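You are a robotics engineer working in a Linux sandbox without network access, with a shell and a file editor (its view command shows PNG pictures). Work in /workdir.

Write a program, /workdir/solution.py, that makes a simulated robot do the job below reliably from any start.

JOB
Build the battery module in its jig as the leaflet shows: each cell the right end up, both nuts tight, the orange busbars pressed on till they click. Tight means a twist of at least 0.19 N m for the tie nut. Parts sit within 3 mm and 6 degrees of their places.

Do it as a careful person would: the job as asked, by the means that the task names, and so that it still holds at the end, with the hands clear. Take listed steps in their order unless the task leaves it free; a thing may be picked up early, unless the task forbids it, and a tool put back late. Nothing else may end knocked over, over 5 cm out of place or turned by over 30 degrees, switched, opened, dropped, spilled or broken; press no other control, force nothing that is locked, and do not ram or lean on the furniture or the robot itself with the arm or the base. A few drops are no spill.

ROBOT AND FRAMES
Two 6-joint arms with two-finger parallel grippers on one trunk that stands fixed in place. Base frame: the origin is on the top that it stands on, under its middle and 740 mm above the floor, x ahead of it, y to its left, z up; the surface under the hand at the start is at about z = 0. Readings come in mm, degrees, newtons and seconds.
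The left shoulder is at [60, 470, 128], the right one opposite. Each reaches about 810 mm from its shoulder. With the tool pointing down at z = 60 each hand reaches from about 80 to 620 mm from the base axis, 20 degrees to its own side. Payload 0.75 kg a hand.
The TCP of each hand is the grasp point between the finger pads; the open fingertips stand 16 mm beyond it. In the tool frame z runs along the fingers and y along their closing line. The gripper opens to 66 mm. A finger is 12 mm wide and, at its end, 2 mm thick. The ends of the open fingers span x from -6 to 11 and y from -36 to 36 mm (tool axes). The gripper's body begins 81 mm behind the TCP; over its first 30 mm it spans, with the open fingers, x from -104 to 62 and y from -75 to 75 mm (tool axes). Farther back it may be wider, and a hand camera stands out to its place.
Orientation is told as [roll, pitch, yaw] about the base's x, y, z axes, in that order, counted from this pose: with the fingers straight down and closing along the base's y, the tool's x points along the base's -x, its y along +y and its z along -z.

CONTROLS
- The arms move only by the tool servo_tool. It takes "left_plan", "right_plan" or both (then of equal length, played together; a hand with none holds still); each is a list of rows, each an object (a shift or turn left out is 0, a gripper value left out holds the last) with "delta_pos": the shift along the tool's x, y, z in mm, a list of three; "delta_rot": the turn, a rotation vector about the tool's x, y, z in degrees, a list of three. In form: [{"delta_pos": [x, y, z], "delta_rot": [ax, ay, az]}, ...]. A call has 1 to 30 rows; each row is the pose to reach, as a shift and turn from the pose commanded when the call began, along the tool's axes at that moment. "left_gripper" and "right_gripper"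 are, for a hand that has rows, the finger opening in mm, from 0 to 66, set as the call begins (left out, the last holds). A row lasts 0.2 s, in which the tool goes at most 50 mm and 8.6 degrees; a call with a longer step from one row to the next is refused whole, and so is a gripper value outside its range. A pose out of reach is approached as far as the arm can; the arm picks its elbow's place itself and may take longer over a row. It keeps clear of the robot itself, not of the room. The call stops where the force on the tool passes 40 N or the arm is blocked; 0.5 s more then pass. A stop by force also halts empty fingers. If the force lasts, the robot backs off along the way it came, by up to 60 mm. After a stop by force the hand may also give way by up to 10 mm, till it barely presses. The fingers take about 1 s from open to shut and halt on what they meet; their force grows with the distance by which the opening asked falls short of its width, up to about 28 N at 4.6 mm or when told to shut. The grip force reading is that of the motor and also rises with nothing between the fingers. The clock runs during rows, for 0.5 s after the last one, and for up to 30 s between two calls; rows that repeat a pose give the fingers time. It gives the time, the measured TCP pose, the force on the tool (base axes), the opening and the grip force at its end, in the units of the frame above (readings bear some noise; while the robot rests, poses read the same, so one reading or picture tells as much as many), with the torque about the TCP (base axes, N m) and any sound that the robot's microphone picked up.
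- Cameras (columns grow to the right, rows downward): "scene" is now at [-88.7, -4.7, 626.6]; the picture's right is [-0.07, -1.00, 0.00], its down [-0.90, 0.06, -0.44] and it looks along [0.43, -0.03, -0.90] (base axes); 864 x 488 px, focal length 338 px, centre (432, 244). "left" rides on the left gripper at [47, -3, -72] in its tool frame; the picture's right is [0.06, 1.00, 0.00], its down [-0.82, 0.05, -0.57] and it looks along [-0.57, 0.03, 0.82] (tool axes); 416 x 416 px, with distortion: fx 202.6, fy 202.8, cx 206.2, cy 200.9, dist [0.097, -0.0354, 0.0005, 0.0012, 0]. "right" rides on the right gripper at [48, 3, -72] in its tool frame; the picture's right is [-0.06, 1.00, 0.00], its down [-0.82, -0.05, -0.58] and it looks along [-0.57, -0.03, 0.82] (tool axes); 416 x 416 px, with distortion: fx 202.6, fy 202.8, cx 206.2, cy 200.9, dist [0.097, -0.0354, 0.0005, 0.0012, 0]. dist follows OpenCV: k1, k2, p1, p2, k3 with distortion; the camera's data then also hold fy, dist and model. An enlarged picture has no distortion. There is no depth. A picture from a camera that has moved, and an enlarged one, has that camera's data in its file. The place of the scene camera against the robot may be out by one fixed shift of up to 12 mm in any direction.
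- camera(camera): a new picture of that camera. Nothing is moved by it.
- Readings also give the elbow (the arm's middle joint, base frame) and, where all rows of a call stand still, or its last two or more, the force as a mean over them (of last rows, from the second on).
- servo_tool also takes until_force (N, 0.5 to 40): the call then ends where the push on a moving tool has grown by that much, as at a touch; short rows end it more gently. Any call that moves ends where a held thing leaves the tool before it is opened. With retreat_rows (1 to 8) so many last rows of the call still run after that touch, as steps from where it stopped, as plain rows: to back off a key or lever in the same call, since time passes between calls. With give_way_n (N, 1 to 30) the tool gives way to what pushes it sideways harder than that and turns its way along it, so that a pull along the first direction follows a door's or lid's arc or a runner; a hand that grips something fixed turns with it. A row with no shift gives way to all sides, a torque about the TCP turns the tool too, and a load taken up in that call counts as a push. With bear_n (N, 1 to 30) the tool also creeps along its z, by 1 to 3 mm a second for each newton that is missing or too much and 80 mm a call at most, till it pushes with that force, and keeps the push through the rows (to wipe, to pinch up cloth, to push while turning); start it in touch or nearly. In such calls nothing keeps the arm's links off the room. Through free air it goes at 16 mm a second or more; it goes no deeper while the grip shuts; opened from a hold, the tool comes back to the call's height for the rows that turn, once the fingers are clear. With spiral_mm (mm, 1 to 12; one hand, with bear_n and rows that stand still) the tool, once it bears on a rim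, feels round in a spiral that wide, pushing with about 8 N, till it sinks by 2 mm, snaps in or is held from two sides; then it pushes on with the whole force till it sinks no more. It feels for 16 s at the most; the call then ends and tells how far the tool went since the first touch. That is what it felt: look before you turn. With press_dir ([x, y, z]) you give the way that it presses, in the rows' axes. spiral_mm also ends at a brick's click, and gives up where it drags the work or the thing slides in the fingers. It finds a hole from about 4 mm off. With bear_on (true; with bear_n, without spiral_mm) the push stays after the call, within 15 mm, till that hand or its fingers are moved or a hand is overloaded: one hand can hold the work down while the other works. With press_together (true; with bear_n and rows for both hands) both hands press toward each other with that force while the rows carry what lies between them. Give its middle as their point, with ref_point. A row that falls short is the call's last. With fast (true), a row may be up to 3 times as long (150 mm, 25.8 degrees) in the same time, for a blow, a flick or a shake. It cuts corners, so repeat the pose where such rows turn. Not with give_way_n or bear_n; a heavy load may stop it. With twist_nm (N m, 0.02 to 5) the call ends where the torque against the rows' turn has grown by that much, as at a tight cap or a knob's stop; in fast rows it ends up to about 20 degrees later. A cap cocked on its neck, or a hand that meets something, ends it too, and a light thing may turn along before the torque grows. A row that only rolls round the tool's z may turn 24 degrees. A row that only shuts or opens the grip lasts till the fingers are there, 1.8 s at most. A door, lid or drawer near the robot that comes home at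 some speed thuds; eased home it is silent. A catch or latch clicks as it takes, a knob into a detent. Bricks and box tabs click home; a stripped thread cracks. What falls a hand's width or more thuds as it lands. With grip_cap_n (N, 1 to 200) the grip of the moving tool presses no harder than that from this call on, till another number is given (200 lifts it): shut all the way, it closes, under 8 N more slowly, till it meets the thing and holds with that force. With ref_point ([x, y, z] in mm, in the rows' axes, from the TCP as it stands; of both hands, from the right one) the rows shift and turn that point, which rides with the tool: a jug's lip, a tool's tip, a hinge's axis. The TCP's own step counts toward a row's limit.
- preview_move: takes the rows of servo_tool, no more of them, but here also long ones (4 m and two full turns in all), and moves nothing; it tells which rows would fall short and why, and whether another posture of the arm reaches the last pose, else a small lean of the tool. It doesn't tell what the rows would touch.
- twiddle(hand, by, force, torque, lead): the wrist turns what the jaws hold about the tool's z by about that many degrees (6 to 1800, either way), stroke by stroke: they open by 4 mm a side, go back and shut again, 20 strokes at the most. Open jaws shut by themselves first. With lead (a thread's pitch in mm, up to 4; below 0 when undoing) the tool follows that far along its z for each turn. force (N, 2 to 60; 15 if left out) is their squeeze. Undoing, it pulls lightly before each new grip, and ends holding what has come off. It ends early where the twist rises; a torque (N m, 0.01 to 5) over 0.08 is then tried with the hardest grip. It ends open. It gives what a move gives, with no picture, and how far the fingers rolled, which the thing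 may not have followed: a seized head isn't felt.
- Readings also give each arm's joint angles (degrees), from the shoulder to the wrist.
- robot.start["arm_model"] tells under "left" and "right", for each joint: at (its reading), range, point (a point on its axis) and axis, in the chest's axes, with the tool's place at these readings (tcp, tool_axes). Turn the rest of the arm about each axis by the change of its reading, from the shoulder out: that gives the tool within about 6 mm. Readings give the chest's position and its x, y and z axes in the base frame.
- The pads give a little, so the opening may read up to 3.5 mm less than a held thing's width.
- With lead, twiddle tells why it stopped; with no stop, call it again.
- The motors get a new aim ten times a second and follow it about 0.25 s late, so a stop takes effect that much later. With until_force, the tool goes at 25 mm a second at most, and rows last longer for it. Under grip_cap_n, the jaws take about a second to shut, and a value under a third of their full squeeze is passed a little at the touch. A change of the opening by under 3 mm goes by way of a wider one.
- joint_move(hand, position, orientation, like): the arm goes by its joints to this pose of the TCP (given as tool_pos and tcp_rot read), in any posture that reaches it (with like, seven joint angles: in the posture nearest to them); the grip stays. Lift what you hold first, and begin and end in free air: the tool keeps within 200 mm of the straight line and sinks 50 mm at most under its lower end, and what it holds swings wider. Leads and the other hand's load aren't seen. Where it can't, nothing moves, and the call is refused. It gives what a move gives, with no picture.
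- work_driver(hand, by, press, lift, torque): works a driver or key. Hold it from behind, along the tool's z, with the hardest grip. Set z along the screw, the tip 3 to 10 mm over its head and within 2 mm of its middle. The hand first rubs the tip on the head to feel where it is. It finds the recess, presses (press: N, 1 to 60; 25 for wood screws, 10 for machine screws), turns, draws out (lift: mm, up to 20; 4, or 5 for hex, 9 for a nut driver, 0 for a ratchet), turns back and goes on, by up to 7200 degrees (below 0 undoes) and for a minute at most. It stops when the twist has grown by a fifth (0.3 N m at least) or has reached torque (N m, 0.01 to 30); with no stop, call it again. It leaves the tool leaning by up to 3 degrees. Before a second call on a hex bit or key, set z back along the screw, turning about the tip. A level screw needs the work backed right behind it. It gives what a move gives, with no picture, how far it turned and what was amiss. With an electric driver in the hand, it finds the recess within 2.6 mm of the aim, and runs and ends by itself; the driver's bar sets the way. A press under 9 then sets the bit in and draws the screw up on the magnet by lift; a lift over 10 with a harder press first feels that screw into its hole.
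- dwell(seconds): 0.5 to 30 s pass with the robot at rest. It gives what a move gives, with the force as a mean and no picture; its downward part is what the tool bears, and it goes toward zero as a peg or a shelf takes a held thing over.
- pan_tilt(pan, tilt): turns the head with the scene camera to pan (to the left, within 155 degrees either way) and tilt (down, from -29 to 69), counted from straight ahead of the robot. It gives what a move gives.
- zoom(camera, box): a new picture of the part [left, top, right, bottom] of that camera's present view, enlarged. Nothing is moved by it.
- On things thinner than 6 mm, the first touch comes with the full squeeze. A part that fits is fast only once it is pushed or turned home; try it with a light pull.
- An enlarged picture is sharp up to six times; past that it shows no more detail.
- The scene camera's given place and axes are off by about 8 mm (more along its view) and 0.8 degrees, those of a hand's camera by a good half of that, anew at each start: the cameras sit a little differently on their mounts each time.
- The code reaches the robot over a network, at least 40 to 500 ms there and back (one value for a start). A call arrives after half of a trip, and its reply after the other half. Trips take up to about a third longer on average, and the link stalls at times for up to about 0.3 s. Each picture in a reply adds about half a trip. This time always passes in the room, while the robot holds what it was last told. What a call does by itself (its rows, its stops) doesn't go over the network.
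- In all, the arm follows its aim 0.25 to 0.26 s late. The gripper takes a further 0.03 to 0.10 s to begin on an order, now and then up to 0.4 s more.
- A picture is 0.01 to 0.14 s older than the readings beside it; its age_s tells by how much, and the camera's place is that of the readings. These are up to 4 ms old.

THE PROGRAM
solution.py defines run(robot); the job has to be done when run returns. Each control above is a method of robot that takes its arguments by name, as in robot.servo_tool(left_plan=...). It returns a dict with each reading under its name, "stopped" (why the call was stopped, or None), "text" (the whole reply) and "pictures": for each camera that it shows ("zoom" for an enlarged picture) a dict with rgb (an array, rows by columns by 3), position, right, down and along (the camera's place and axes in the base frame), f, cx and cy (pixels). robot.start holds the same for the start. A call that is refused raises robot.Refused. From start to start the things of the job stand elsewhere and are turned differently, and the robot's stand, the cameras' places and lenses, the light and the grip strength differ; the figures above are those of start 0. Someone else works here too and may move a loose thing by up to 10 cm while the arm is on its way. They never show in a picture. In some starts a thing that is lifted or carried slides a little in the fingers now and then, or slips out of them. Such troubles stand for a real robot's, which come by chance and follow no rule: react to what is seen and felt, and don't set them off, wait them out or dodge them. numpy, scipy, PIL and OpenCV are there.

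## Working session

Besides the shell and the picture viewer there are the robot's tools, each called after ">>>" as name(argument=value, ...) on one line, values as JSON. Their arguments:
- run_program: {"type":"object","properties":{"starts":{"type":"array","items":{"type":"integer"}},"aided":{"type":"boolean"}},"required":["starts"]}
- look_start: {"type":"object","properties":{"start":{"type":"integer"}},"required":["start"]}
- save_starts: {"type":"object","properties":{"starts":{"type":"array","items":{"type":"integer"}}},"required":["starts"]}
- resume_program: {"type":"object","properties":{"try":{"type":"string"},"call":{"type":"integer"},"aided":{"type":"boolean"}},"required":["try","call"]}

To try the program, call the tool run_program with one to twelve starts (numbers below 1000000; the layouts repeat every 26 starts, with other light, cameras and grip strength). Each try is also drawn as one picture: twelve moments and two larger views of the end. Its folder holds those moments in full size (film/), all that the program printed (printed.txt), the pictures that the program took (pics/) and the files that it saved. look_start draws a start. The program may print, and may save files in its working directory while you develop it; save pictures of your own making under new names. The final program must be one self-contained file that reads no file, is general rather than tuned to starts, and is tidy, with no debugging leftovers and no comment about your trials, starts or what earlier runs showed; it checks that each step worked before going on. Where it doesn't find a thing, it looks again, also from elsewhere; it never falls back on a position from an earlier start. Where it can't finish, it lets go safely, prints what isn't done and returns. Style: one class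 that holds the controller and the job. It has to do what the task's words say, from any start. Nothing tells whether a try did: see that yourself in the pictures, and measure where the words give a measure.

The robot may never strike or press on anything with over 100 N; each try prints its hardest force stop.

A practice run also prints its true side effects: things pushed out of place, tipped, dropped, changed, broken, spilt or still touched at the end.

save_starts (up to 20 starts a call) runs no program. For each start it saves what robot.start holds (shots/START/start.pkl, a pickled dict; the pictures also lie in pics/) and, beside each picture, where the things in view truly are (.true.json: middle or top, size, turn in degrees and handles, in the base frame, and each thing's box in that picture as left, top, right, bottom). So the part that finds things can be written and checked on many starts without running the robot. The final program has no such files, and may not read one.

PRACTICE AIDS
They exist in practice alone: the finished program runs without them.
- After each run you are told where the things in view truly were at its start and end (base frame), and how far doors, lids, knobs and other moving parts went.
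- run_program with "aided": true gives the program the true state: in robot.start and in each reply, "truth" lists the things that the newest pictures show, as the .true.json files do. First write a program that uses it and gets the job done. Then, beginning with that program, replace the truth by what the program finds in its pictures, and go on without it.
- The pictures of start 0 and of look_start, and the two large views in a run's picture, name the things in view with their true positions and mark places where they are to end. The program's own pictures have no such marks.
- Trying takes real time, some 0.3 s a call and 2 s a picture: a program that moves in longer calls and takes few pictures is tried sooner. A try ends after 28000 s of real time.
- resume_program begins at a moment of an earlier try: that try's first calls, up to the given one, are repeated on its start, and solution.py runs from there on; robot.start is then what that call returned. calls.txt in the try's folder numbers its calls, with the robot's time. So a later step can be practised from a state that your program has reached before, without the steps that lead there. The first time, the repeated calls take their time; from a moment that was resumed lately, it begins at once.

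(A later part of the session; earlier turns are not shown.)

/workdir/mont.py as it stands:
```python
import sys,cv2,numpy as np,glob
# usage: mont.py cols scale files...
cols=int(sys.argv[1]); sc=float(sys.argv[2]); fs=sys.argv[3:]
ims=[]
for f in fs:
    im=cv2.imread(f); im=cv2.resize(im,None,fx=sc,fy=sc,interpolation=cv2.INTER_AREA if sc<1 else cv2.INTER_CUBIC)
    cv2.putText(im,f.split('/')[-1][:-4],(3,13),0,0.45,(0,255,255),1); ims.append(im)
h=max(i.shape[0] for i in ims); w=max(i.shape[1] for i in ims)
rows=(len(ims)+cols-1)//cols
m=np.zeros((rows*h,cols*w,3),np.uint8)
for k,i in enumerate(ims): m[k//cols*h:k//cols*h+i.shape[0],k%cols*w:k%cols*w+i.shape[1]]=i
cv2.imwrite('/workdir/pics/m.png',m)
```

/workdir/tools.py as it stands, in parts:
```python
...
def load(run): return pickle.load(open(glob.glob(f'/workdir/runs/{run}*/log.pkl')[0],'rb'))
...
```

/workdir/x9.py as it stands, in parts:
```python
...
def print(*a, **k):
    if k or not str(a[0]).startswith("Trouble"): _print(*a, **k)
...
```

>>> run_program(starts=[13,14,15,16,17,18,19,20,21,22,23,24])

```text
start 13: the program ran to its end; ended at 1266 s after 799 calls; force stops 0; side effects: none; picture: runs/055_start13/film.png
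truly, at the start (base frame, mm): lower cell holder middle [209.0, -351.0, 47.0], turned -93.0 degrees; cooling plate middle [326.0, 452.0, 21.0], turned -129.0 degrees; upper cell holder middle [343.0, -305.0, 7.0], turned -97.0 degrees; module cell middle [226.0, 279.0, 39.0], turned -82.0 degrees; module cell middle [174.0, 317.0, 39.0], turned -35.0 degrees; module cell middle [186.0, 229.0, 39.0], turned 12.0 degrees; module cell middle [266.0, 329.0, 39.0], turned 59.0 degrees; module cell middle [283.0, 198.0, 39.0], turned 106.0 degrees; module cell middle [192.0, 186.0, 39.0], turned 153.0 degrees; module cell middle [237.0, 192.0, 39.0], turned -160.0 degrees; module cell middle [180.0, 273.0, 39.0], turned -113.0 degrees; module cell middle [231.0, 235.0, 39.0], turned -66.0 degrees; module cell middle [271.0, 285.0, 39.0], turned -19.0 degrees; module cell middle [220.0, 323.0, 39.0], turned 28.0 degrees; module cell middle [277.0, 241.0, 39.0], turned 75.0 degrees; insulated busbar middle [428.0, 79.0, 17.0], turned -84.0 degrees
truly, at the end (base frame, mm): lower cell holder middle [272.0, 10.0, 57.0], turned -90.0 degrees; cooling plate middle [272.0, 11.0, 53.0], turned -89.0 degrees; upper cell holder middle [272.0, 10.0, 82.0], turned -90.0 degrees; module cell middle [254.0, 76.0, 49.0], turned 29.0 degrees; module cell middle [290.0, 75.0, 49.0], turned 173.0 degrees; module cell middle [254.0, -3.0, 49.0], turned -177.0 degrees; module cell middle [290.0, 49.0, 49.0], turned -151.0 degrees; module cell middle [290.0, -29.0, 49.0], turned 15.0 degrees; module cell middle [254.0, -29.0, 49.0], turned 62.0 degrees; module cell middle [254.0, -55.0, 49.0], turned -131.0 degrees; module cell middle [290.0, -2.0, 49.0], turned 55.0 degrees; module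 cell middle [254.0, 23.0, 49.0], turned 4.0 degrees; module cell middle [290.0, 23.0, 49.0], turned 70.0 degrees; module cell middle [254.0, 49.0, 49.0], turned 177.0 degrees; module cell middle [291.0, -55.0, 49.0], turned -36.0 degrees; insulated busbar middle [272.0, 62.0, 97.0], turned -90.0 degrees
The module is built.

start 14: the program ran to its end; ended at 1158 s after 755 calls; force stops 0; side effects: none; picture: runs/055_start14/film.png
truly, at the start (base frame, mm): lower cell holder middle [207.0, -179.0, 47.0], turned -55.0 degrees; cooling plate middle [264.0, 519.0, 21.0], turned -36.0 degrees; upper cell holder middle [365.0, -248.0, 7.0], turned -89.0 degrees; module cell middle [325.0, 346.0, 39.0], turned -93.0 degrees; module cell middle [282.0, 392.0, 39.0], turned -46.0 degrees; module cell middle [277.0, 304.0, 39.0], turned 1.0 degrees; module cell middle [374.0, 387.0, 39.0], turned 48.0 degrees; module cell middle [367.0, 256.0, 39.0], turned 95.0 degrees; module cell middle [275.0, 260.0, 39.0], turned 142.0 degrees; module cell middle [321.0, 258.0, 39.0], turned -171.0 degrees; module cell middle [280.0, 348.0, 39.0], turned -124.0 degrees; module cell middle [323.0, 302.0, 39.0], turned -77.0 degrees; module cell middle [371.0, 343.0, 39.0], turned -30.0 degrees; module cell middle [328.0, 390.0, 39.0], turned 17.0 degrees; module cell middle [369.0, 300.0, 39.0], turned 64.0 degrees; insulated busbar middle [438.0, 138.0, 17.0], turned -91.0 degrees
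truly, at the end (base frame, mm): lower cell holder middle [272.0, 60.0, 57.0], turned -90.0 degrees; cooling plate middle [271.0, 60.0, 53.0], turned 90.0 degrees; upper cell holder middle [272.0, 60.0, 82.0], turned -90.0 degrees; module cell middle [290.0, 73.0, 49.0], turned -20.0 degrees; module cell middle [290.0, 125.0, 49.0], turned 85.0 degrees; module cell middle [290.0, -5.0, 49.0], turned 152.0 degrees; module cell middle [290.0, 99.0, 49.0], turned 38.0 degrees; module cell middle [290.0, 21.0, 49.0], turned 6.0 degrees; module cell middle [254.0, 21.0, 49.0], turned -5.0 degrees; module cell middle [254.0, -5.0, 49.0], turned 100.0 degrees; module cell middle [290.0, 47.0, 49.0], turned 27.0 degrees; module cell middle [254.0, 73.0, 49.0], turned 133.0 degrees; module cell middle [254.0, 125.0, 49.0], turned -119.0 degrees; module cell middle [254.0, 100.0, 49.0], turned 147.0 degrees; module cell middle [254.0, 47.0, 49.0], turned -27.0 degrees; insulated busbar middle [272.0, 112.0, 97.0], turned -90.0 degrees
The module is built.

start 15: the program ran to its end; ended at 1180 s after 798 calls; force stops 0; side effects: none; picture: runs/055_start15/film.png
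truly, at the start (base frame, mm): lower cell holder middle [112.0, -114.0, 47.0], turned -84.0 degrees; cooling plate middle [501.0, 278.0, 21.0], turned -58.0 degrees; upper cell holder middle [263.0, -355.0, 7.0], turned -71.0 degrees; module cell middle [300.0, 285.0, 39.0], turned -67.0 degrees; module cell middle [241.0, 308.0, 39.0], turned -20.0 degrees; module cell middle [275.0, 227.0, 39.0], turned 27.0 degrees; module cell middle [326.0, 344.0, 39.0], turned 74.0 degrees; module cell middle [377.0, 222.0, 39.0], turned 121.0 degrees; module cell middle [292.0, 186.0, 39.0], turned 168.0 degrees; module cell middle [334.0, 204.0, 39.0], turned -145.0 degrees; module cell middle [258.0, 268.0, 39.0], turned -98.0 degrees; module cell middle [317.0, 245.0, 39.0], turned -51.0 degrees; module cell middle [343.0, 303.0, 39.0], turned -4.0 degrees; module cell middle [283.0, 326.0, 39.0], turned 43.0 degrees; module cell middle [360.0, 263.0, 39.0], turned 90.0 degrees; insulated busbar middle [421.0, 56.0, 17.0], turned -88.0 degrees
truly, at the end (base frame, mm): lower cell holder middle [272.0, -40.0, 57.0], turned -90.0 degrees; cooling plate middle [271.0, -41.0, 53.0], turned -90.0 degrees; upper cell holder middle [272.0, -40.0, 82.0], turned -90.0 degrees; module cell middle [290.0, -27.0, 49.0], turned 2.0 degrees; module cell middle [254.0, 25.0, 49.0], turned 90.0 degrees; module cell middle [289.0, -105.0, 49.0], turned 56.0 degrees; module cell middle [290.0, -1.0, 49.0], turned 145.0 degrees; module cell middle [290.0, -80.0, 49.0], turned 31.0 degrees; module cell middle [254.0, -80.0, 49.0], turned 78.0 degrees; module cell middle [254.0, -106.0, 49.0], turned 125.0 degrees; module cell middle [254.0, -53.0, 49.0], turned 13.0 degrees; module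 cell middle [254.0, -28.0, 49.0], turned -142.0 degrees; module cell middle [290.0, 25.0, 49.0], turned -114.0 degrees; module cell middle [254.0, -1.0, 49.0], turned -166.0 degrees; module cell middle [289.0, -53.0, 49.0], turned -1.0 degrees; insulated busbar middle [272.0, 12.0, 97.0], turned -90.0 degrees
The module is built.

start 16: the program ran to its end; ended at 1429 s after 851 calls; force stops 0; side effects: none; picture: runs/055_start16/film.png
truly, at the start (base frame, mm): lower cell holder middle [74.0, -242.0, 47.0], turned -68.0 degrees; cooling plate middle [333.0, 252.0, 21.0], turned -109.0 degrees; upper cell holder middle [243.0, -332.0, 7.0], turned -96.0 degrees; module cell middle [169.0, 279.0, 39.0], turned -72.0 degrees; module cell middle [112.0, 306.0, 39.0], turned -25.0 degrees; module cell middle [139.0, 223.0, 39.0], turned 22.0 degrees; module cell middle [199.0, 335.0, 39.0], turned 69.0 degrees; module cell middle [240.0, 209.0, 39.0], turned 116.0 degrees; module cell middle [153.0, 181.0, 39.0], turned 163.0 degrees; module cell middle [197.0, 195.0, 39.0], turned -150.0 degrees; module cell middle [126.0, 264.0, 39.0], turned -103.0 degrees; module cell middle [183.0, 237.0, 39.0], turned -56.0 degrees; module cell middle [213.0, 293.0, 39.0], turned -9.0 degrees; module cell middle [156.0, 321.0, 39.0], turned 38.0 degrees; module cell middle [227.0, 251.0, 39.0], turned 85.0 degrees; insulated busbar middle [344.0, 42.0, 17.0], turned -81.0 degrees
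truly, at the end (base frame, mm): lower cell holder middle [222.0, -40.0, 57.0], turned -90.0 degrees; cooling plate middle [222.0, -40.0, 53.0], turned -90.0 degrees; upper cell holder middle [222.0, -40.0, 82.0], turned -90.0 degrees; module cell middle [240.0, -28.0, 49.0], turned 99.0 degrees; module cell middle [241.0, -1.0, 49.0], turned -124.0 degrees; module cell middle [240.0, -79.0, 49.0], turned 7.0 degrees; module cell middle [204.0, -79.0, 49.0], turned -125.0 degrees; module cell middle [203.0, -105.0, 49.0], turned 100.0 degrees; module cell middle [204.0, -27.0, 49.0], turned 74.0 degrees; module cell middle [204.0, 25.0, 49.0], turned 161.0 degrees; module cell middle [204.0, -1.0, 49.0], turned -134.0 degrees; module cell middle [204.0, -53.0, 49.0], turned -106.0 degrees; insulated busbar middle [222.0, 12.0, 97.0], turned -90.0 degrees; insulated busbar middle [222.0, -40.0, 97.0], turned -91.0 degrees; insulated busbar middle [222.0, -92.0, 97.0], turned -90.0 degrees; tie nut middle [222.0, -146.0, 97.0], turned -15.0 degrees
The module is built.

start 17: the program ran to its end; ended at 1376 s after 823 calls; force stops 0; side effects: none; picture: runs/055_start17/film.png
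truly, at the start (base frame, mm): lower cell holder middle [129.0, -249.0, 47.0], turned -116.0 degrees; cooling plate middle [431.0, 331.0, 21.0], turned -105.0 degrees; upper cell holder middle [325.0, -330.0, 7.0], turned -93.0 degrees; module cell middle [277.0, 303.0, 39.0], turned -92.0 degrees; module cell middle [233.0, 349.0, 39.0], turned -45.0 degrees; module cell middle [229.0, 261.0, 39.0], turned 2.0 degrees; module cell middle [325.0, 345.0, 39.0], turned 49.0 degrees; module cell middle [320.0, 213.0, 39.0], turned 96.0 degrees; module cell middle [228.0, 217.0, 39.0], turned 143.0 degrees; module cell middle [274.0, 215.0, 39.0], turned -170.0 degrees; module cell middle [231.0, 305.0, 39.0], turned -123.0 degrees; module cell middle [275.0, 259.0, 39.0], turned -76.0 degrees; module cell middle [323.0, 301.0, 39.0], turned -29.0 degrees; module cell middle [279.0, 347.0, 39.0], turned 18.0 degrees; module cell middle [321.0, 257.0, 39.0], turned 65.0 degrees; insulated busbar middle [442.0, 135.0, 17.0], turned -93.0 degrees
truly, at the end (base frame, mm): lower cell holder middle [272.0, 10.0, 57.0], turned -90.0 degrees; cooling plate middle [271.0, 11.0, 53.0], turned -90.0 degrees; upper cell holder middle [272.0, 10.0, 82.0], turned -90.0 degrees; module cell middle [290.0, 23.0, 49.0], turned 57.0 degrees; module cell middle [290.0, 75.0, 49.0], turned 165.0 degrees; module cell middle [254.0, -3.0, 49.0], turned 173.0 degrees; module cell middle [290.0, 49.0, 49.0], turned -141.0 degrees; module cell middle [291.0, -29.0, 49.0], turned 7.0 degrees; module cell middle [254.0, -29.0, 49.0], turned 13.0 degrees; module cell middle [254.0, -55.0, 49.0], turned 100.0 degrees; module cell middle [290.0, -3.0, 49.0], turned 47.0 degrees; module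 cell middle [254.0, 23.0, 49.0], turned 135.0 degrees; module cell middle [254.0, 75.0, 49.0], turned 1.0 degrees; module cell middle [254.0, 49.0, 49.0], turned 168.0 degrees; module cell middle [291.0, -55.0, 49.0], turned 75.0 degrees; insulated busbar middle [273.0, -42.0, 97.0], turned -90.0 degrees
The module is built.

start 18: the program ran to its end; ended at 1555 s after 860 calls; force stops 0; side effects: none; picture: runs/055_start18/film.png
truly, at the start (base frame, mm): lower cell holder middle [135.0, -127.0, 47.0], turned -80.0 degrees; cooling plate middle [352.0, 464.0, 21.0], turned 137.0 degrees; upper cell holder middle [285.0, -271.0, 7.0], turned -84.0 degrees; module cell middle [145.0, 296.0, 39.0], turned -61.0 degrees; module cell middle [83.0, 313.0, 39.0], turned -14.0 degrees; module cell middle [125.0, 236.0, 39.0], turned 33.0 degrees; module cell middle [164.0, 357.0, 39.0], turned 80.0 degrees; module cell middle [227.0, 241.0, 39.0], turned 127.0 degrees; module cell middle [147.0, 197.0, 39.0], turned 174.0 degrees; module cell middle [187.0, 219.0, 39.0], turned -139.0 degrees; module cell middle [104.0, 274.0, 39.0], turned -92.0 degrees; module cell middle [166.0, 258.0, 39.0], turned -45.0 degrees; module cell middle [185.0, 319.0, 39.0], turned 2.0 degrees; module cell middle [123.0, 335.0, 39.0], turned 49.0 degrees; module cell middle [206.0, 280.0, 39.0], turned 96.0 degrees; insulated busbar middle [375.0, 238.0, 17.0], turned -81.0 degrees
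truly, at the end (base frame, mm): lower cell holder middle [272.0, 60.0, 57.0], turned -90.0 degrees; cooling plate middle [272.0, 60.0, 53.0], turned -90.0 degrees; upper cell holder middle [272.0, 60.0, 82.0], turned -90.0 degrees; module cell middle [290.0, 21.0, 49.0], turned -101.0 degrees; module cell middle [254.0, 21.0, 49.0], turned -57.0 degrees; module cell middle [254.0, -5.0, 49.0], turned -8.0 degrees; module cell middle [254.0, 73.0, 49.0], turned 85.0 degrees; module cell middle [253.0, 125.0, 49.0], turned -167.0 degrees; module cell middle [254.0, 99.0, 49.0], turned -101.0 degrees; module cell middle [254.0, 47.0, 49.0], turned -151.0 degrees; insulated busbar middle [271.0, 8.0, 97.0], turned -90.0 degrees; insulated busbar middle [272.0, 112.0, 97.0], turned -90.0 degrees; insulated busbar middle [272.0, 60.0, 97.0], turned -90.0 degrees; tie nut middle [271.0, -46.0, 97.0], turned -65.0 degrees; tie nut middle [272.0, 166.0, 97.0], turned -176.0 degrees; graded cell tray middle [155.0, 277.0, 12.0], turned -61.0 degrees
The module is built.

start 19: the program ran to its end; ended at 1414 s after 812 calls; force stops 0; side effects: none; picture: runs/055_start19/film.png
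truly, at the start (base frame, mm): lower cell holder middle [132.0, -241.0, 47.0], turned 139.0 degrees; cooling plate middle [312.0, 398.0, 21.0], turned 1.0 degrees; upper cell holder middle [349.0, -281.0, 7.0], turned -85.0 degrees; module cell middle [204.0, 256.0, 39.0], turned -124.0 degrees; module cell middle [190.0, 318.0, 39.0], turned -77.0 degrees; module cell middle [141.0, 245.0, 39.0], turned -30.0 degrees; module cell middle [266.0, 267.0, 39.0], turned 17.0 degrees; module cell middle [193.0, 157.0, 39.0], turned 64.0 degrees; module cell middle [117.0, 208.0, 39.0], turned 111.0 degrees; module cell middle [155.0, 183.0, 39.0], turned 158.0 degrees; module cell middle [166.0, 281.0, 39.0], turned -155.0 degrees; module cell middle [179.0, 219.0, 39.0], turned -108.0 degrees; module cell middle [242.0, 230.0, 39.0], turned -61.0 degrees; module cell middle [228.0, 292.0, 39.0], turned -14.0 degrees; module cell middle [218.0, 194.0, 39.0], turned 33.0 degrees; insulated busbar middle [410.0, 164.0, 17.0], turned -78.0 degrees
truly, at the end (base frame, mm): lower cell holder middle [272.0, 10.0, 57.0], turned -90.0 degrees; cooling plate middle [272.0, 9.0, 53.0], turned 90.0 degrees; upper cell holder middle [272.0, 9.0, 82.0], turned -90.0 degrees; module cell middle [290.0, 23.0, 49.0], turned 46.0 degrees; module cell middle [290.0, 74.0, 49.0], turned 92.0 degrees; module cell middle [254.0, -3.0, 49.0], turned 103.0 degrees; module cell middle [254.0, -30.0, 49.0], turned 94.0 degrees; module cell middle [254.0, 74.0, 49.0], turned -100.0 degrees; module cell middle [254.0, 22.0, 49.0], turned 22.0 degrees; module cell middle [290.0, -30.0, 49.0], turned 12.0 degrees; module cell middle [254.0, 48.0, 49.0], turned 93.0 degrees; module cell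 middle [253.0, -56.0, 49.0], turned 60.0 degrees; insulated busbar middle [272.0, -43.0, 97.0], turned -90.0 degrees; insulated busbar middle [272.0, 61.0, 97.0], turned -90.0 degrees; insulated busbar middle [272.0, 9.0, 97.0], turned 90.0 degrees; tie nut middle [272.0, -96.0, 97.0], turned -38.0 degrees
The module is built.

start 20: the program ran to its end; ended at 1414 s after 830 calls; force stops 0; side effects: none; picture: runs/055_start20/film.png
truly, at the start (base frame, mm): lower cell holder middle [170.0, -170.0, 47.0], turned 35.0 degrees; cooling plate middle [363.0, 528.0, 21.0], turned -29.0 degrees; upper cell holder middle [361.0, -224.0, 7.0], turned -88.0 degrees; module cell middle [281.0, 348.0, 39.0], turned -62.0 degrees; module cell middle [220.0, 365.0, 39.0], turned -15.0 degrees; module cell middle [261.0, 287.0, 39.0], turned 32.0 degrees; module cell middle [301.0, 408.0, 39.0], turned 79.0 degrees; module cell middle [363.0, 292.0, 39.0], turned 126.0 degrees; module cell middle [282.0, 249.0, 39.0], turned 173.0 degrees; module cell middle [322.0, 270.0, 39.0], turned -140.0 degrees; module cell middle [240.0, 326.0, 39.0], turned -93.0 degrees; module cell middle [302.0, 309.0, 39.0], turned -46.0 degrees; module cell middle [322.0, 369.0, 39.0], turned 1.0 degrees; module cell middle [260.0, 387.0, 39.0], turned 48.0 degrees; module cell middle [342.0, 331.0, 39.0], turned 95.0 degrees; insulated busbar middle [426.0, 139.0, 17.0], turned -97.0 degrees
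truly, at the end (base frame, mm): lower cell holder middle [272.0, 60.0, 57.0], turned -90.0 degrees; cooling plate middle [272.0, 59.0, 53.0], turned 90.0 degrees; upper cell holder middle [272.0, 60.0, 82.0], turned -90.0 degrees; module cell middle [290.0, 73.0, 49.0], turned 27.0 degrees; module cell middle [254.0, 125.0, 49.0], turned 154.0 degrees; module cell middle [290.0, -6.0, 49.0], turned 124.0 degrees; module cell middle [291.0, 99.0, 49.0], turned -151.0 degrees; module cell middle [290.0, 21.0, 49.0], turned 36.0 degrees; module cell middle [254.0, 21.0, 49.0], turned 42.0 degrees; module cell middle [254.0, -5.0, 49.0], turned 109.0 degrees; module cell middle [254.0, 47.0, 49.0], turned 59.0 degrees; module cell middle [254.0, 73.0, 49.0], turned 124.0 degrees; module cell middle [290.0, 125.0, 49.0], turned 90.0 degrees; module cell middle [254.0, 99.0, 49.0], turned -167.0 degrees; module cell middle [290.0, 47.0, 49.0], turned -57.0 degrees; insulated busbar middle [272.0, 8.0, 97.0], turned -90.0 degrees
The module is built.

start 21: the program ran to its end; ended at 1746 s after 922 calls; force stops 0; side effects: none; picture: runs/055_start21/film.png
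truly, at the start (base frame, mm): lower cell holder middle [119.0, -167.0, 47.0], turned -70.0 degrees; cooling plate middle [72.0, 258.0, 21.0], turned 92.0 degrees; upper cell holder middle [271.0, -351.0, 7.0], turned -100.0 degrees; module cell middle [247.0, 252.0, 39.0], turned -96.0 degrees; module cell middle [206.0, 300.0, 39.0], turned -49.0 degrees; module cell middle [197.0, 213.0, 39.0], turned -2.0 degrees; module cell middle [298.0, 291.0, 39.0], turned 45.0 degrees; module cell middle [284.0, 159.0, 39.0], turned 92.0 degrees; module cell middle [193.0, 169.0, 39.0], turned 139.0 degrees; module cell middle [239.0, 164.0, 39.0], turned -174.0 degrees; module cell middle [202.0, 256.0, 39.0], turned -127.0 degrees; module cell middle [243.0, 208.0, 39.0], turned -80.0 degrees; module cell middle [293.0, 247.0, 39.0], turned -33.0 degrees; module cell middle [252.0, 295.0, 39.0], turned 14.0 degrees; module cell middle [289.0, 203.0, 39.0], turned 61.0 degrees; insulated busbar middle [336.0, 44.0, 17.0], turned -91.0 degrees
truly, at the end (base frame, mm): lower cell holder middle [222.0, -40.0, 57.0], turned -90.0 degrees; cooling plate middle [222.0, -40.0, 53.0], turned 90.0 degrees; upper cell holder middle [222.0, -39.0, 82.0], turned -90.0 degrees; module cell middle [204.0, 25.0, 49.0], turned -9.0 degrees; module cell middle [240.0, 25.0, 49.0], turned 60.0 degrees; module cell middle [204.0, -53.0, 49.0], turned 108.0 degrees; module cell middle [241.0, -1.0, 49.0], turned -104.0 degrees; module cell middle [240.0, -79.0, 49.0], turned 3.0 degrees; module cell middle [204.0, -79.0, 49.0], turned 169.0 degrees; module cell middle [204.0, -105.0, 49.0], turned -165.0 degrees; module cell middle [240.0, -53.0, 49.0], turned 9.0 degrees; module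 cell middle [204.0, -27.0, 49.0], turned -169.0 degrees; module cell middle [241.0, -27.0, 49.0], turned -123.0 degrees; module cell middle [204.0, -1.0, 49.0], turned -175.0 degrees; module cell middle [240.0, -105.0, 49.0], turned 70.0 degrees; insulated busbar middle [223.0, 13.0, 97.0], turned -90.0 degrees
Trouble with the lower holder: it is not in the hand.
Trouble with a tie nut: it was set down and needs a new look.
Trouble with a tie nut: it has turned too far in the hand.
The module is built.

start 22: the program ran to its end; ended at 873 s after 542 calls; force stops 0; side effects: none; picture: runs/055_start22/film.png
truly, at the start (base frame, mm): lower cell holder middle [81.0, -237.0, 47.0], turned 170.0 degrees; cooling plate middle [288.0, 477.0, 21.0], turned -75.0 degrees; upper cell holder middle [475.0, -377.0, 7.0], turned 168.0 degrees; module cell middle [258.0, 276.0, 39.0], turned -91.0 degrees; module cell middle [213.0, 321.0, 39.0], turned -44.0 degrees; module cell middle [211.0, 233.0, 39.0], turned 3.0 degrees; module cell middle [305.0, 319.0, 39.0], turned 50.0 degrees; module cell middle [302.0, 187.0, 39.0], turned 97.0 degrees; module cell middle [210.0, 189.0, 39.0], turned 144.0 degrees; module cell middle [256.0, 188.0, 39.0], turned -169.0 degrees; module cell middle [212.0, 277.0, 39.0], turned -122.0 degrees; module cell middle [257.0, 232.0, 39.0], turned -75.0 degrees; module cell middle [304.0, 275.0, 39.0], turned -28.0 degrees; module cell middle [259.0, 320.0, 39.0], turned 19.0 degrees; module cell middle [303.0, 231.0, 39.0], turned 66.0 degrees; insulated busbar middle [414.0, 107.0, 17.0], turned -87.0 degrees
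truly, at the end (base frame, mm): lower cell holder middle [272.0, 9.0, 57.0], turned -90.0 degrees; cooling plate middle [288.0, 477.0, 21.0], turned -75.0 degrees; upper cell holder middle [475.0, -377.0, 7.0], turned 168.0 degrees; module cell middle [254.0, 74.0, 49.0], turned -3.0 degrees; module cell middle [290.0, 74.0, 49.0], turned 125.0 degrees; module cell middle [253.0, -4.0, 49.0], turned -168.0 degrees; module cell middle [290.0, 48.0, 49.0], turned -121.0 degrees; module cell middle [254.0, -30.0, 49.0], turned 106.0 degrees; module cell middle [289.0, -29.0, 49.0], turned 56.0 degrees; module cell middle [253.0, -56.0, 49.0], turned -160.0 degrees; module cell middle [289.0, -3.0, 49.0], turned 56.0 degrees; module cell middle [254.0, 22.0, 49.0], turned 174.0 degrees; module cell middle [290.0, 22.0, 49.0], turned -140.0 degrees; module cell middle [253.0, 48.0, 49.0], turned 169.0 degrees; module cell middle [290.0, -56.0, 49.0], turned -25.0 degrees; insulated busbar middle [414.0, 107.0, 17.0], turned -87.0 degrees
Trouble with the cooling plate: it is not where it was seen.
Trouble with the cooling plate: it is not where it was seen.
Trouble with the cooling plate: it is not where it was seen.
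Trouble with the cooling plate: it is not where it was seen.
Trouble with the cooling plate: it is not where it was seen.
Trouble with the cooling plate: something is in the way of the right hand.
Trouble with the cooling plate: it is not where it was seen.
Trouble with the cooling plate: it is not where it was seen.
Trouble with the cooling plate: it is not where it was seen.
Trouble with the cooling plate: it is not where it was seen.
Not done: the cooling plate, the upper holder, a tie nut, a tie nut, a busbar, a busbar, a busbar

start 23: the program ran to its end; ended at 1365 s after 823 calls; force stops 0; side effects: none; picture: runs/055_start23/film.png
truly, at the start (base frame, mm): lower cell holder middle [238.0, -288.0, 47.0], turned -59.0 degrees; cooling plate middle [467.0, 426.0, 21.0], turned 110.0 degrees; upper cell holder middle [379.0, -282.0, 7.0], turned 93.0 degrees; module cell middle [222.0, 289.0, 39.0], turned -63.0 degrees; module cell middle [161.0, 308.0, 39.0], turned -16.0 degrees; module cell middle [201.0, 229.0, 39.0], turned 31.0 degrees; module cell middle [243.0, 349.0, 39.0], turned 78.0 degrees; module cell middle [303.0, 232.0, 39.0], turned 125.0 degrees; module cell middle [221.0, 190.0, 39.0], turned 172.0 degrees; module cell middle [262.0, 211.0, 39.0], turned -141.0 degrees; module cell middle [181.0, 269.0, 39.0], turned -94.0 degrees; module cell middle [242.0, 250.0, 39.0], turned -47.0 degrees; module cell middle [263.0, 310.0, 39.0], turned 0.0 degrees; module cell middle [202.0, 329.0, 39.0], turned 47.0 degrees; module cell middle [283.0, 271.0, 39.0], turned 94.0 degrees; insulated busbar middle [406.0, 180.0, 17.0], turned -84.0 degrees
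truly, at the end (base frame, mm): lower cell holder middle [272.0, 9.0, 57.0], turned -90.0 degrees; cooling plate middle [272.0, 8.0, 53.0], turned 90.0 degrees; upper cell holder middle [272.0, 9.0, 82.0], turned 90.0 degrees; module cell middle [290.0, 22.0, 49.0], turned 47.0 degrees; module cell middle [290.0, -56.0, 49.0], turned -122.0 degrees; module cell middle [290.0, 48.0, 49.0], turned -132.0 degrees; module cell middle [291.0, -30.0, 49.0], turned 35.0 degrees; module cell middle [254.0, -30.0, 49.0], turned 81.0 degrees; module cell middle [254.0, -56.0, 49.0], turned 125.0 degrees; module cell middle [254.0, 22.0, 49.0], turned 41.0 degrees; module cell middle [254.0, 74.0, 49.0], turned 90.0 degrees; module cell middle [254.0, 49.0, 49.0], turned -79.0 degrees; module cell middle [254.0, -3.0, 49.0], turned -56.0 degrees; insulated busbar middle [272.0, -43.0, 97.0], turned -90.0 degrees; insulated busbar middle [272.0, 61.0, 97.0], turned -90.0 degrees; insulated busbar middle [272.0, 9.0, 97.0], turned 90.0 degrees
The module is built.

start 24: the program ran to its end; ended at 1465 s after 912 calls; force stops 0; side effects: none; picture: runs/055_start24/film.png
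truly, at the start (base frame, mm): lower cell holder middle [251.0, -278.0, 47.0], turned -98.0 degrees; cooling plate middle [507.0, 377.0, 21.0], turned 89.0 degrees; upper cell holder middle [512.0, -328.0, 7.0], turned -177.0 degrees; module cell middle [196.0, 288.0, 39.0], turned -121.0 degrees; module cell middle [179.0, 350.0, 39.0], turned -74.0 degrees; module cell middle [134.0, 274.0, 39.0], turned -27.0 degrees; module cell middle [258.0, 303.0, 39.0], turned 20.0 degrees; module cell middle [191.0, 189.0, 39.0], turned 67.0 degrees; module cell middle [112.0, 236.0, 39.0], turned 114.0 degrees; module cell middle [151.0, 213.0, 39.0], turned 161.0 degrees; module cell middle [157.0, 312.0, 39.0], turned -152.0 degrees; module cell middle [174.0, 251.0, 39.0], turned -105.0 degrees; module cell middle [236.0, 265.0, 39.0], turned -58.0 degrees; module cell middle [219.0, 326.0, 39.0], turned -11.0 degrees; module cell middle [213.0, 227.0, 39.0], turned 36.0 degrees; insulated busbar middle [423.0, 137.0, 17.0], turned -84.0 degrees
truly, at the end (base frame, mm): lower cell holder middle [272.0, 10.0, 57.0], turned -90.0 degrees; cooling plate middle [271.0, 11.0, 53.0], turned 90.0 degrees; upper cell holder middle [272.0, 11.0, 82.0], turned -90.0 degrees; module cell middle [254.0, 76.0, 49.0], turned 49.0 degrees; module cell middle [290.0, 76.0, 49.0], turned 135.0 degrees; module cell middle [254.0, -2.0, 49.0], turned 165.0 degrees; module cell middle [290.0, -2.0, 49.0], turned -170.0 degrees; module cell middle [254.0, -29.0, 49.0], turned 118.0 degrees; module cell middle [254.0, 23.0, 49.0], turned 27.0 degrees; module cell middle [290.0, -29.0, 49.0], turned 112.0 degrees; module cell middle [254.0, 50.0, 49.0], turned -138.0 degrees; module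 cell middle [254.0, -55.0, 49.0], turned 124.0 degrees; insulated busbar middle [272.0, -41.0, 97.0], turned -90.0 degrees; insulated busbar middle [272.0, 63.0, 97.0], turned -90.0 degrees; insulated busbar middle [272.0, 11.0, 97.0], turned -90.0 degrees; tie nut middle [272.0, -96.0, 97.0], turned -39.0 degrees
Trouble with the upper holder: it is not where it was seen.
The module is built.
```

View /workdir/runs/055_start22/film.png

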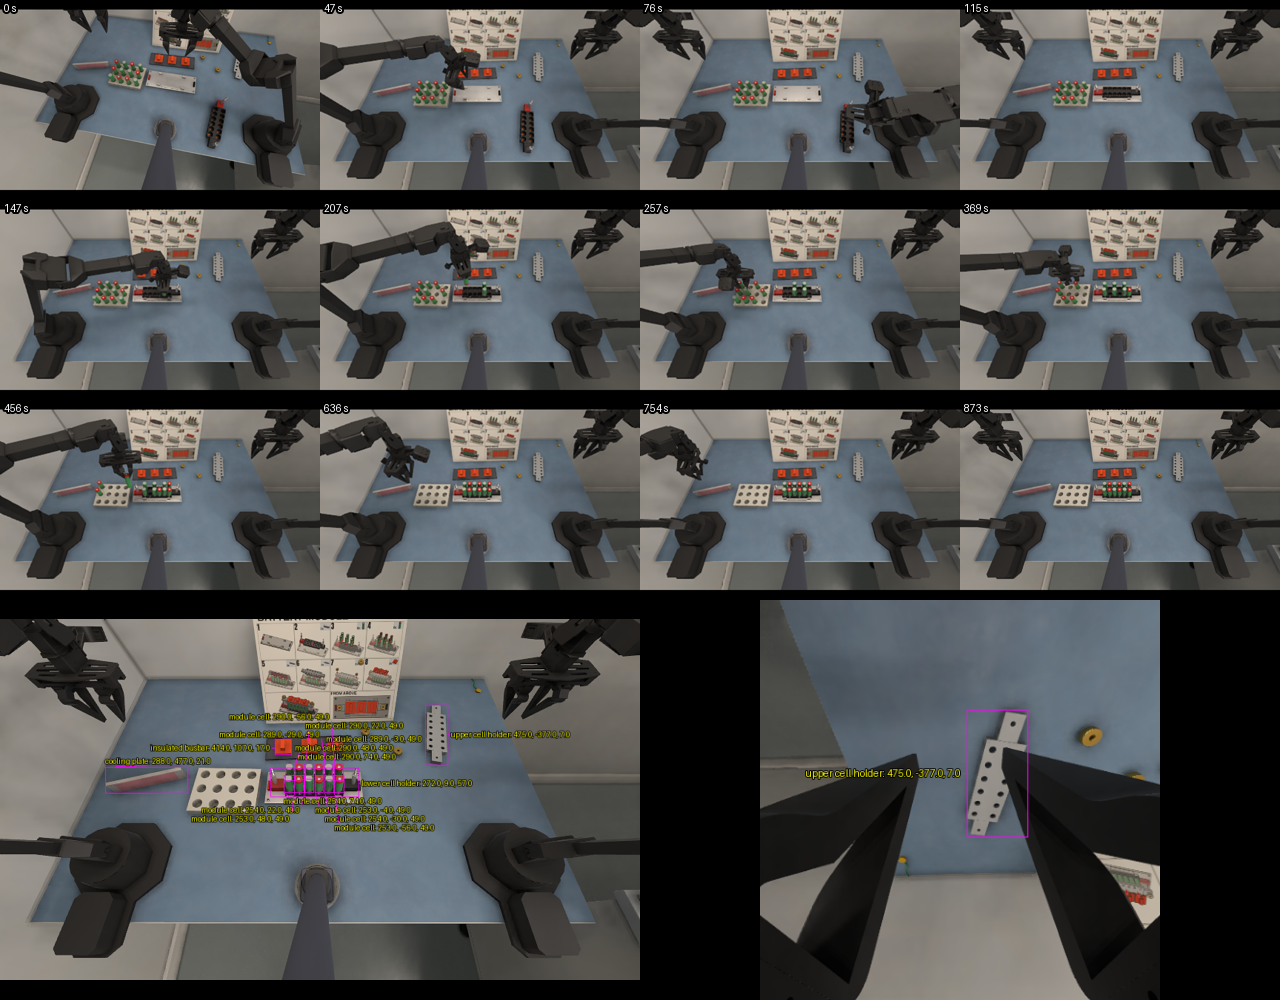

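```bash
cd /workdir && ls runs/055_start22 runs/055_start22/film; ls runs/055_start22/pics | head -30; ls runs/055_start22/pics | wc -l; sed -n 1,30p runs/055_start22/calls.txt | tr '\n' ';'; ls shots | tr '\n' ' '
```

```text
runs/055_start22:
calls.txt
film
film.png
pics
printed.txt
solution.py

runs/055_start22/film:
00_0s.png
01_47s.png
02_76s.png
03_115s.png
04_147s.png
05_207s.png
06_257s.png
07_369s.png
08_456s.png
09_636s.png
10_754s.png
11_873s.png
000_left.json
000_left.png
000_right.json
000_right.png
000_scene.json
000_scene.png
002_scene.json
002_scene.png
008_zoom.json
008_zoom.png
009_zoom.json
009_zoom.png
010_zoom.json
010_zoom.png
011_zoom.json
011_zoom.png
012_zoom.json
012_zoom.png
013_zoom.json
013_zoom.png
014_zoom.json
014_zoom.png
015_zoom.json
015_zoom.png
016_zoom.json
016_zoom.png
017_zoom.json
017_zoom.png
021_zoom.json
021_zoom.png
482
1 1.3 s pan_tilt;2 1.4 s camera;3 2.2 s joint_move;4 4.4 s servo_tool;5 5.2 s joint_move;6 9.6 s servo_tool;7 9.7 s zoom;8 9.8 s zoom;9 9.9 s zoom;10 10.0 s zoom;11 10.1 s zoom;12 10.2 s zoom;13 10.3 s zoom;14 10.4 s zoom;15 10.5 s zoom;16 23.1 s zoom;17 33.5 s servo_tool;18 33.6 s zoom;19 35.3 s servo_tool;20 35.4 s zoom;21 39.4 s servo_tool;22 39.5 s zoom;23 42.4 s servo_tool;24 42.5 s zoom;25 47.0 s servo_tool;26 47.0 s zoom;27 51.3 s servo_tool;28 52.9 s servo_tool;29 52.9 s zoom;30 54.8 s servo_tool;0 1 10 11 12 2 3 4 5 6 7 8 9 
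```

```bash
cd /workdir && awk '$1>=395' runs/055_start22/calls.txt | awk '{printf "%s:%s ", $1, substr($4,1,2)}' | fold -w 200; echo; python - <<'EOF'
import json,glob
for f in sorted(glob.glob('/workdir/runs/055_start22/pics/*_zoom.json')):
    n=int(f.split('/')[-1][:3])
    if n>=400:
        j=json.load(open(f)); p=j.get('position')
        if p[2]<560: print(n,[round(x) for x in p], [round(x,2) for x in j['along']])
EOF
```

```text
395:se 396:se 397:se 398:se 399:zo 400:zo 401:zo 402:zo 403:zo 404:zo 405:zo 406:zo 407:zo 408:se 409:se 410:se 411:zo 412:zo 413:se 414:se 415:se 416:se 417:se 418:zo 419:zo 420:zo 421:zo 422:zo 423:
zo 424:zo 425:zo 426:zo 427:se 428:se 429:se 430:zo 431:zo 432:se 433:se 434:se 435:se 436:se 437:zo 438:zo 439:zo 440:zo 441:zo 442:zo 443:zo 444:zo 445:zo 446:se 447:se 448:zo 449:zo 450:se 451:zo 4
52:zo 453:se 454:se 455:se 456:se 457:se 458:se 459:se 460:se 461:se 462:se 463:se 464:se 465:se 466:se 467:zo 468:zo 469:zo 470:zo 471:zo 472:zo 473:zo 474:zo 475:zo 476:se 477:se 478:zo 479:se 480:z
o 481:zo 482:se 483:se 484:se 485:se 486:zo 487:zo 488:zo 489:zo 490:zo 491:zo 492:zo 493:zo 494:zo 495:se 496:se 497:se 498:zo 499:zo 500:se 501:se 502:se 503:se 504:se 505:zo 506:zo 507:zo 508:zo 50
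9:zo 510:zo 511:zo 512:zo 513:zo 514:se 515:se 516:se 517:se 518:zo 519:zo 520:se 521:se 522:se 523:se 524:se 525:se 526:zo 527:zo 528:zo 529:zo 530:zo 531:zo 532:zo 533:zo 534:zo 535:se 536:se 537:zo
 538:zo 539:se 540:se 541:se 542:se 
400 [308, 419, 122] [-0.18, 0.78, -0.59]
417 [316, 398, 172] [-0.19, 0.73, -0.66]
419 [312, 400, 126] [-0.16, 0.72, -0.67]
420 [312, 400, 126] [-0.16, 0.72, -0.67]
437 [-72, -344, 176] [0.05, 0.71, -0.71]
438 [-72, -344, 176] [0.05, 0.71, -0.71]
456 [-65, 221, 160] [0.08, 0.82, -0.57]
457 [-65, 221, 160] [0.08, 0.82, -0.57]
476 [-66, 201, 167] [0.08, 0.76, -0.65]
477 [-66, 201, 167] [0.08, 0.76, -0.65]
495 [338, -52, 169] [0.03, 0.74, -0.67]
496 [338, -52, 168] [0.03, 0.74, -0.67]
498 [321, -51, 127] [0.08, 0.74, -0.67]
499 [321, -51, 127] [0.08, 0.74, -0.67]
526 [310, 416, 165] [-0.21, 0.79, -0.58]
528 [309, 418, 122] [-0.18, 0.79, -0.59]
529 [309, 418, 121] [-0.18, 0.79, -0.59]
546 [-66, 221, 160] [0.09, 0.82, -0.56]
547 [-66, 221, 160] [0.09, 0.82, -0.56]
567 [-75, -68, 171] [0.01, -0.68, -0.73]
568 [-75, -68, 171] [0.01, -0.68, -0.73]
587 [-78, -195, 160] [0.03, 0.83, -0.56]
588 [-78, -195, 160] [0.03, 0.83, -0.56]
```

```bash
cd /workdir && ls runs/055_start22/pics | grep -E "^(39[5-9]|40[0-2]|41[7-9]|420|52[6-9]).*png"; P=runs/055_start22/pics; python mont.py 3 1.0 $P/397_zoom.png $P/399_zoom.png $P/400_zoom.png $P/417_zoom.png $P/419_zoom.png $P/528_zoom.png; sed -n 330,420p solution.py
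```

```text
397_zoom.png
399_zoom.png
400_zoom.png
417_zoom.png
419_zoom.png
420_zoom.png
526_zoom.png
528_zoom.png
529_zoom.png
    rates = pixel_rates(view, points, start[:3, 3]) @ root
    across = np.einsum('ni,nij->nj', normals, rates)
    power, axes = np.linalg.eigh(across.T @ across / len(points))
    spread, rates = np.sqrt(np.maximum(power, 1e-9)), rates @ axes
    if spread.max() < 1.0:
        return np.zeros(6)
    random = np.random.default_rng(0)
    draws = 1.4 * random.normal(size=(4000 if spread.max() > 5 else 800, 6)) * np.minimum(spread / 3, 1)
    draws[0] = 0
    for width in (4.0, 3.0, 2.5, 2.0, 1.5)[0 if spread.max() > 5 else 2:]:
        moved = pixels + (draws @ rates.reshape(-1, 6).T).reshape(len(draws), -1, 2)
        best = draws[np.argsort(0.001 * (draws ** 2).sum(1) - contrast(view, moved, normals, tint, width))[:30]]
        jitter = random.normal(size=(900, 6)) * np.minimum(0.5 * width / spread, 0.5)
        draws = np.vstack([best, np.repeat(best, 30, axis=0) + jitter])
    return root @ axes @ best[0]


def fit_pose(view, samples, start, cov, bevel):
    """Fits a body's pose in the camera's axes, given its expected pose and that pose's covariance.

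    Gives the step from start, what the picture alone says about that step (information and pull), and
    the share of the sure edge samples that found their edge.  As the light on its bevels makes a body look
    a little fatter or thinner, a common offset of its edges is fitted too.
    """
    points, along, inward, tint, sure = samples
    step, stiffness = rough_step(view, samples, start, cov), np.linalg.inv(cov)
    tolerance = max(1.0, 0.35 * view.f / np.median(apply(start, points)[:, 2]))
    swell = 0.0
    for reach in tolerance * np.array([4.0, 3.0, 2.0, 2.0]):
        T = nudge(start, step)
        seen, R = apply(T, points), T[:3, :3]
        normals = edge_normals(view, seen, along @ R.T, inward @ R.T)
        rates = np.einsum('ni,nij->nj', normals, pixel_rates(view, seen, T[:3, 3]))
        by_swell = view.f / seen[:, 2]
        offsets = np.nan_to_num(find_edges(view, project(view, seen), normals, tint, reach), nan=99.0)
        offsets += (rates @ step)[:, None]
        for _ in range(4):
            misses = offsets - (rates @ step + by_swell * swell)[:, None]
            nearest = np.arange(len(misses)), abs(misses).argmin(1)
            miss, offset = misses[nearest], offsets[nearest]
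            weight = np.maximum(1 - (miss / reach) ** 2, 0) ** 2 * min(1.0, 80 / len(miss)) / (0.5 * tolerance) ** 2
            to_swell = weight * by_swell / (weight @ by_swell ** 2 + 1 / bevel ** 2)
            weighted = weight[:, None] * (rates - np.outer(by_swell, to_swell @ rates))
            information, pull = weighted.T @ rates, weighted.T @ offset
            step = np.linalg.solve(information + stiffness, pull)
            swell = to_swell @ (offset - rates @ step)
    hit, lengthwise = abs(miss) < tolerance, abs(along[:, 0]) > 0.7
    shares = [hit[group].mean() + 0.2 for group in (sure & lengthwise, sure & ~lengthwise) if group.sum() > 5]
    return Record(step=step, information=information, pull=pull, share=min([hit[sure].mean()] + shares),
                  surprise=np.sqrt(step @ stiffness @ step))


# ---------------------------------------------------------------- the parts
# A part's origin is under its middle; x runs from the jig's red end to its black end.

JIG_TOP, HOLDER_TOP, SOCKET_FLOOR, SHOULDER, STUD_TOP = 10.0, 22.0, 4.0, 65.0, 93.0
COLUMNS, ROWS, STUDS = (np.arange(6) - 2.5) * 26.0, (-18.0, 18.0), (-106.0, 106.0)
FOOT = 120.0  # the radius of an arm's foot
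CELL_LENGTH, PLATE_HEIGHT, UPPER_HEIGHT, NUT_HEIGHT, BUSBAR_HEIGHT = 70.0, 42.0, 14.0, 17.0, 24.0
SOCKETS = [(x, y) for x in COLUMNS for y in ROWS]


def jig_model():
    red, black = ((-129.7, -122), (-14, 14), (10, 20.5)), ((122, 129.7), (-14, 14), (10, 20.5))
    edges = [top((-135.2, 135.2), (-51.2, 51.2), JIG_TOP, LIGHT, step=4),
             outline(*red, RED, 'X', 2), outline(*black, DARK, 'x', 2)]
    edges += [ring((x, y, 13.2), 2.1, DARK, 8, least=0.49) for x in (-126, 126) for y in (-42, 42)]
    guides = [box((x - 9, x + 9), y, (10, 20)) for x in (-66, 66) for y in ((-40, -31), (31, 40))]
    return model(edges, [box((-136, 136), (-52, 52), (0, JIG_TOP)), box(*red), box(*black)] + guides)


def lower_model():
    body = (-80, 80), (-30.5, 30.5), (0, HOLDER_TOP)
    red, black = ((-120, -80), (-15, 15), (0, 21)), ((80, 120), (-15, 15), (0, 21))
    edges = [outline(*body, DARK), outline(*red, RED, 'X', 2), outline(*black, DARK, 'x')]
    for x, y in SOCKETS:
        edges += [ring((x, y, HOLDER_TOP), 12.3, DARK, 14), ring((x, y, 4.1), 4.9, WARM, 8, least=0.88)]
    posts = [cylinder(x, r, z) for x in STUDS for r, z in ((6, (21, SHOULDER)), (3, (SHOULDER, STUD_TOP)))]
    tab = box((84, 90, 96, 116), (-11, -5, 5, 11), (21,))
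    marks = [(tab * (-1, 1, 1), True), (tab, False)]
    return model(edges, [box(*body), box(*red), box(*black)] + posts, marks=marks)


def upper_model():
    body, tabs = ((-80, 80), (-30.5, 30.5)), ((-120, 120), (-15, 15))
    edges = [top(*body, UPPER_HEIGHT, LIGHT, 'yY'), top((-120, -82), tabs[1], UPPER_HEIGHT, LIGHT, 'xyY'),
             top((82, 120), tabs[1], UPPER_HEIGHT, LIGHT, 'XyY')]
    edges += [top(body[0], y, UPPER_HEIGHT, LIGHT, 'xX') for y in ((-30, -16), (16, 30))]
    edges += [ring((x, y, UPPER_HEIGHT), 5.4, DARK, 12) for x, y in SOCKETS]
    edges += [ring((x, 0, UPPER_HEIGHT), 3.4, DARK, 10) for x in STUDS]
    return model(edges, [box(*body, (0, UPPER_HEIGHT)), box(*tabs, (0, UPPER_HEIGHT))])
```

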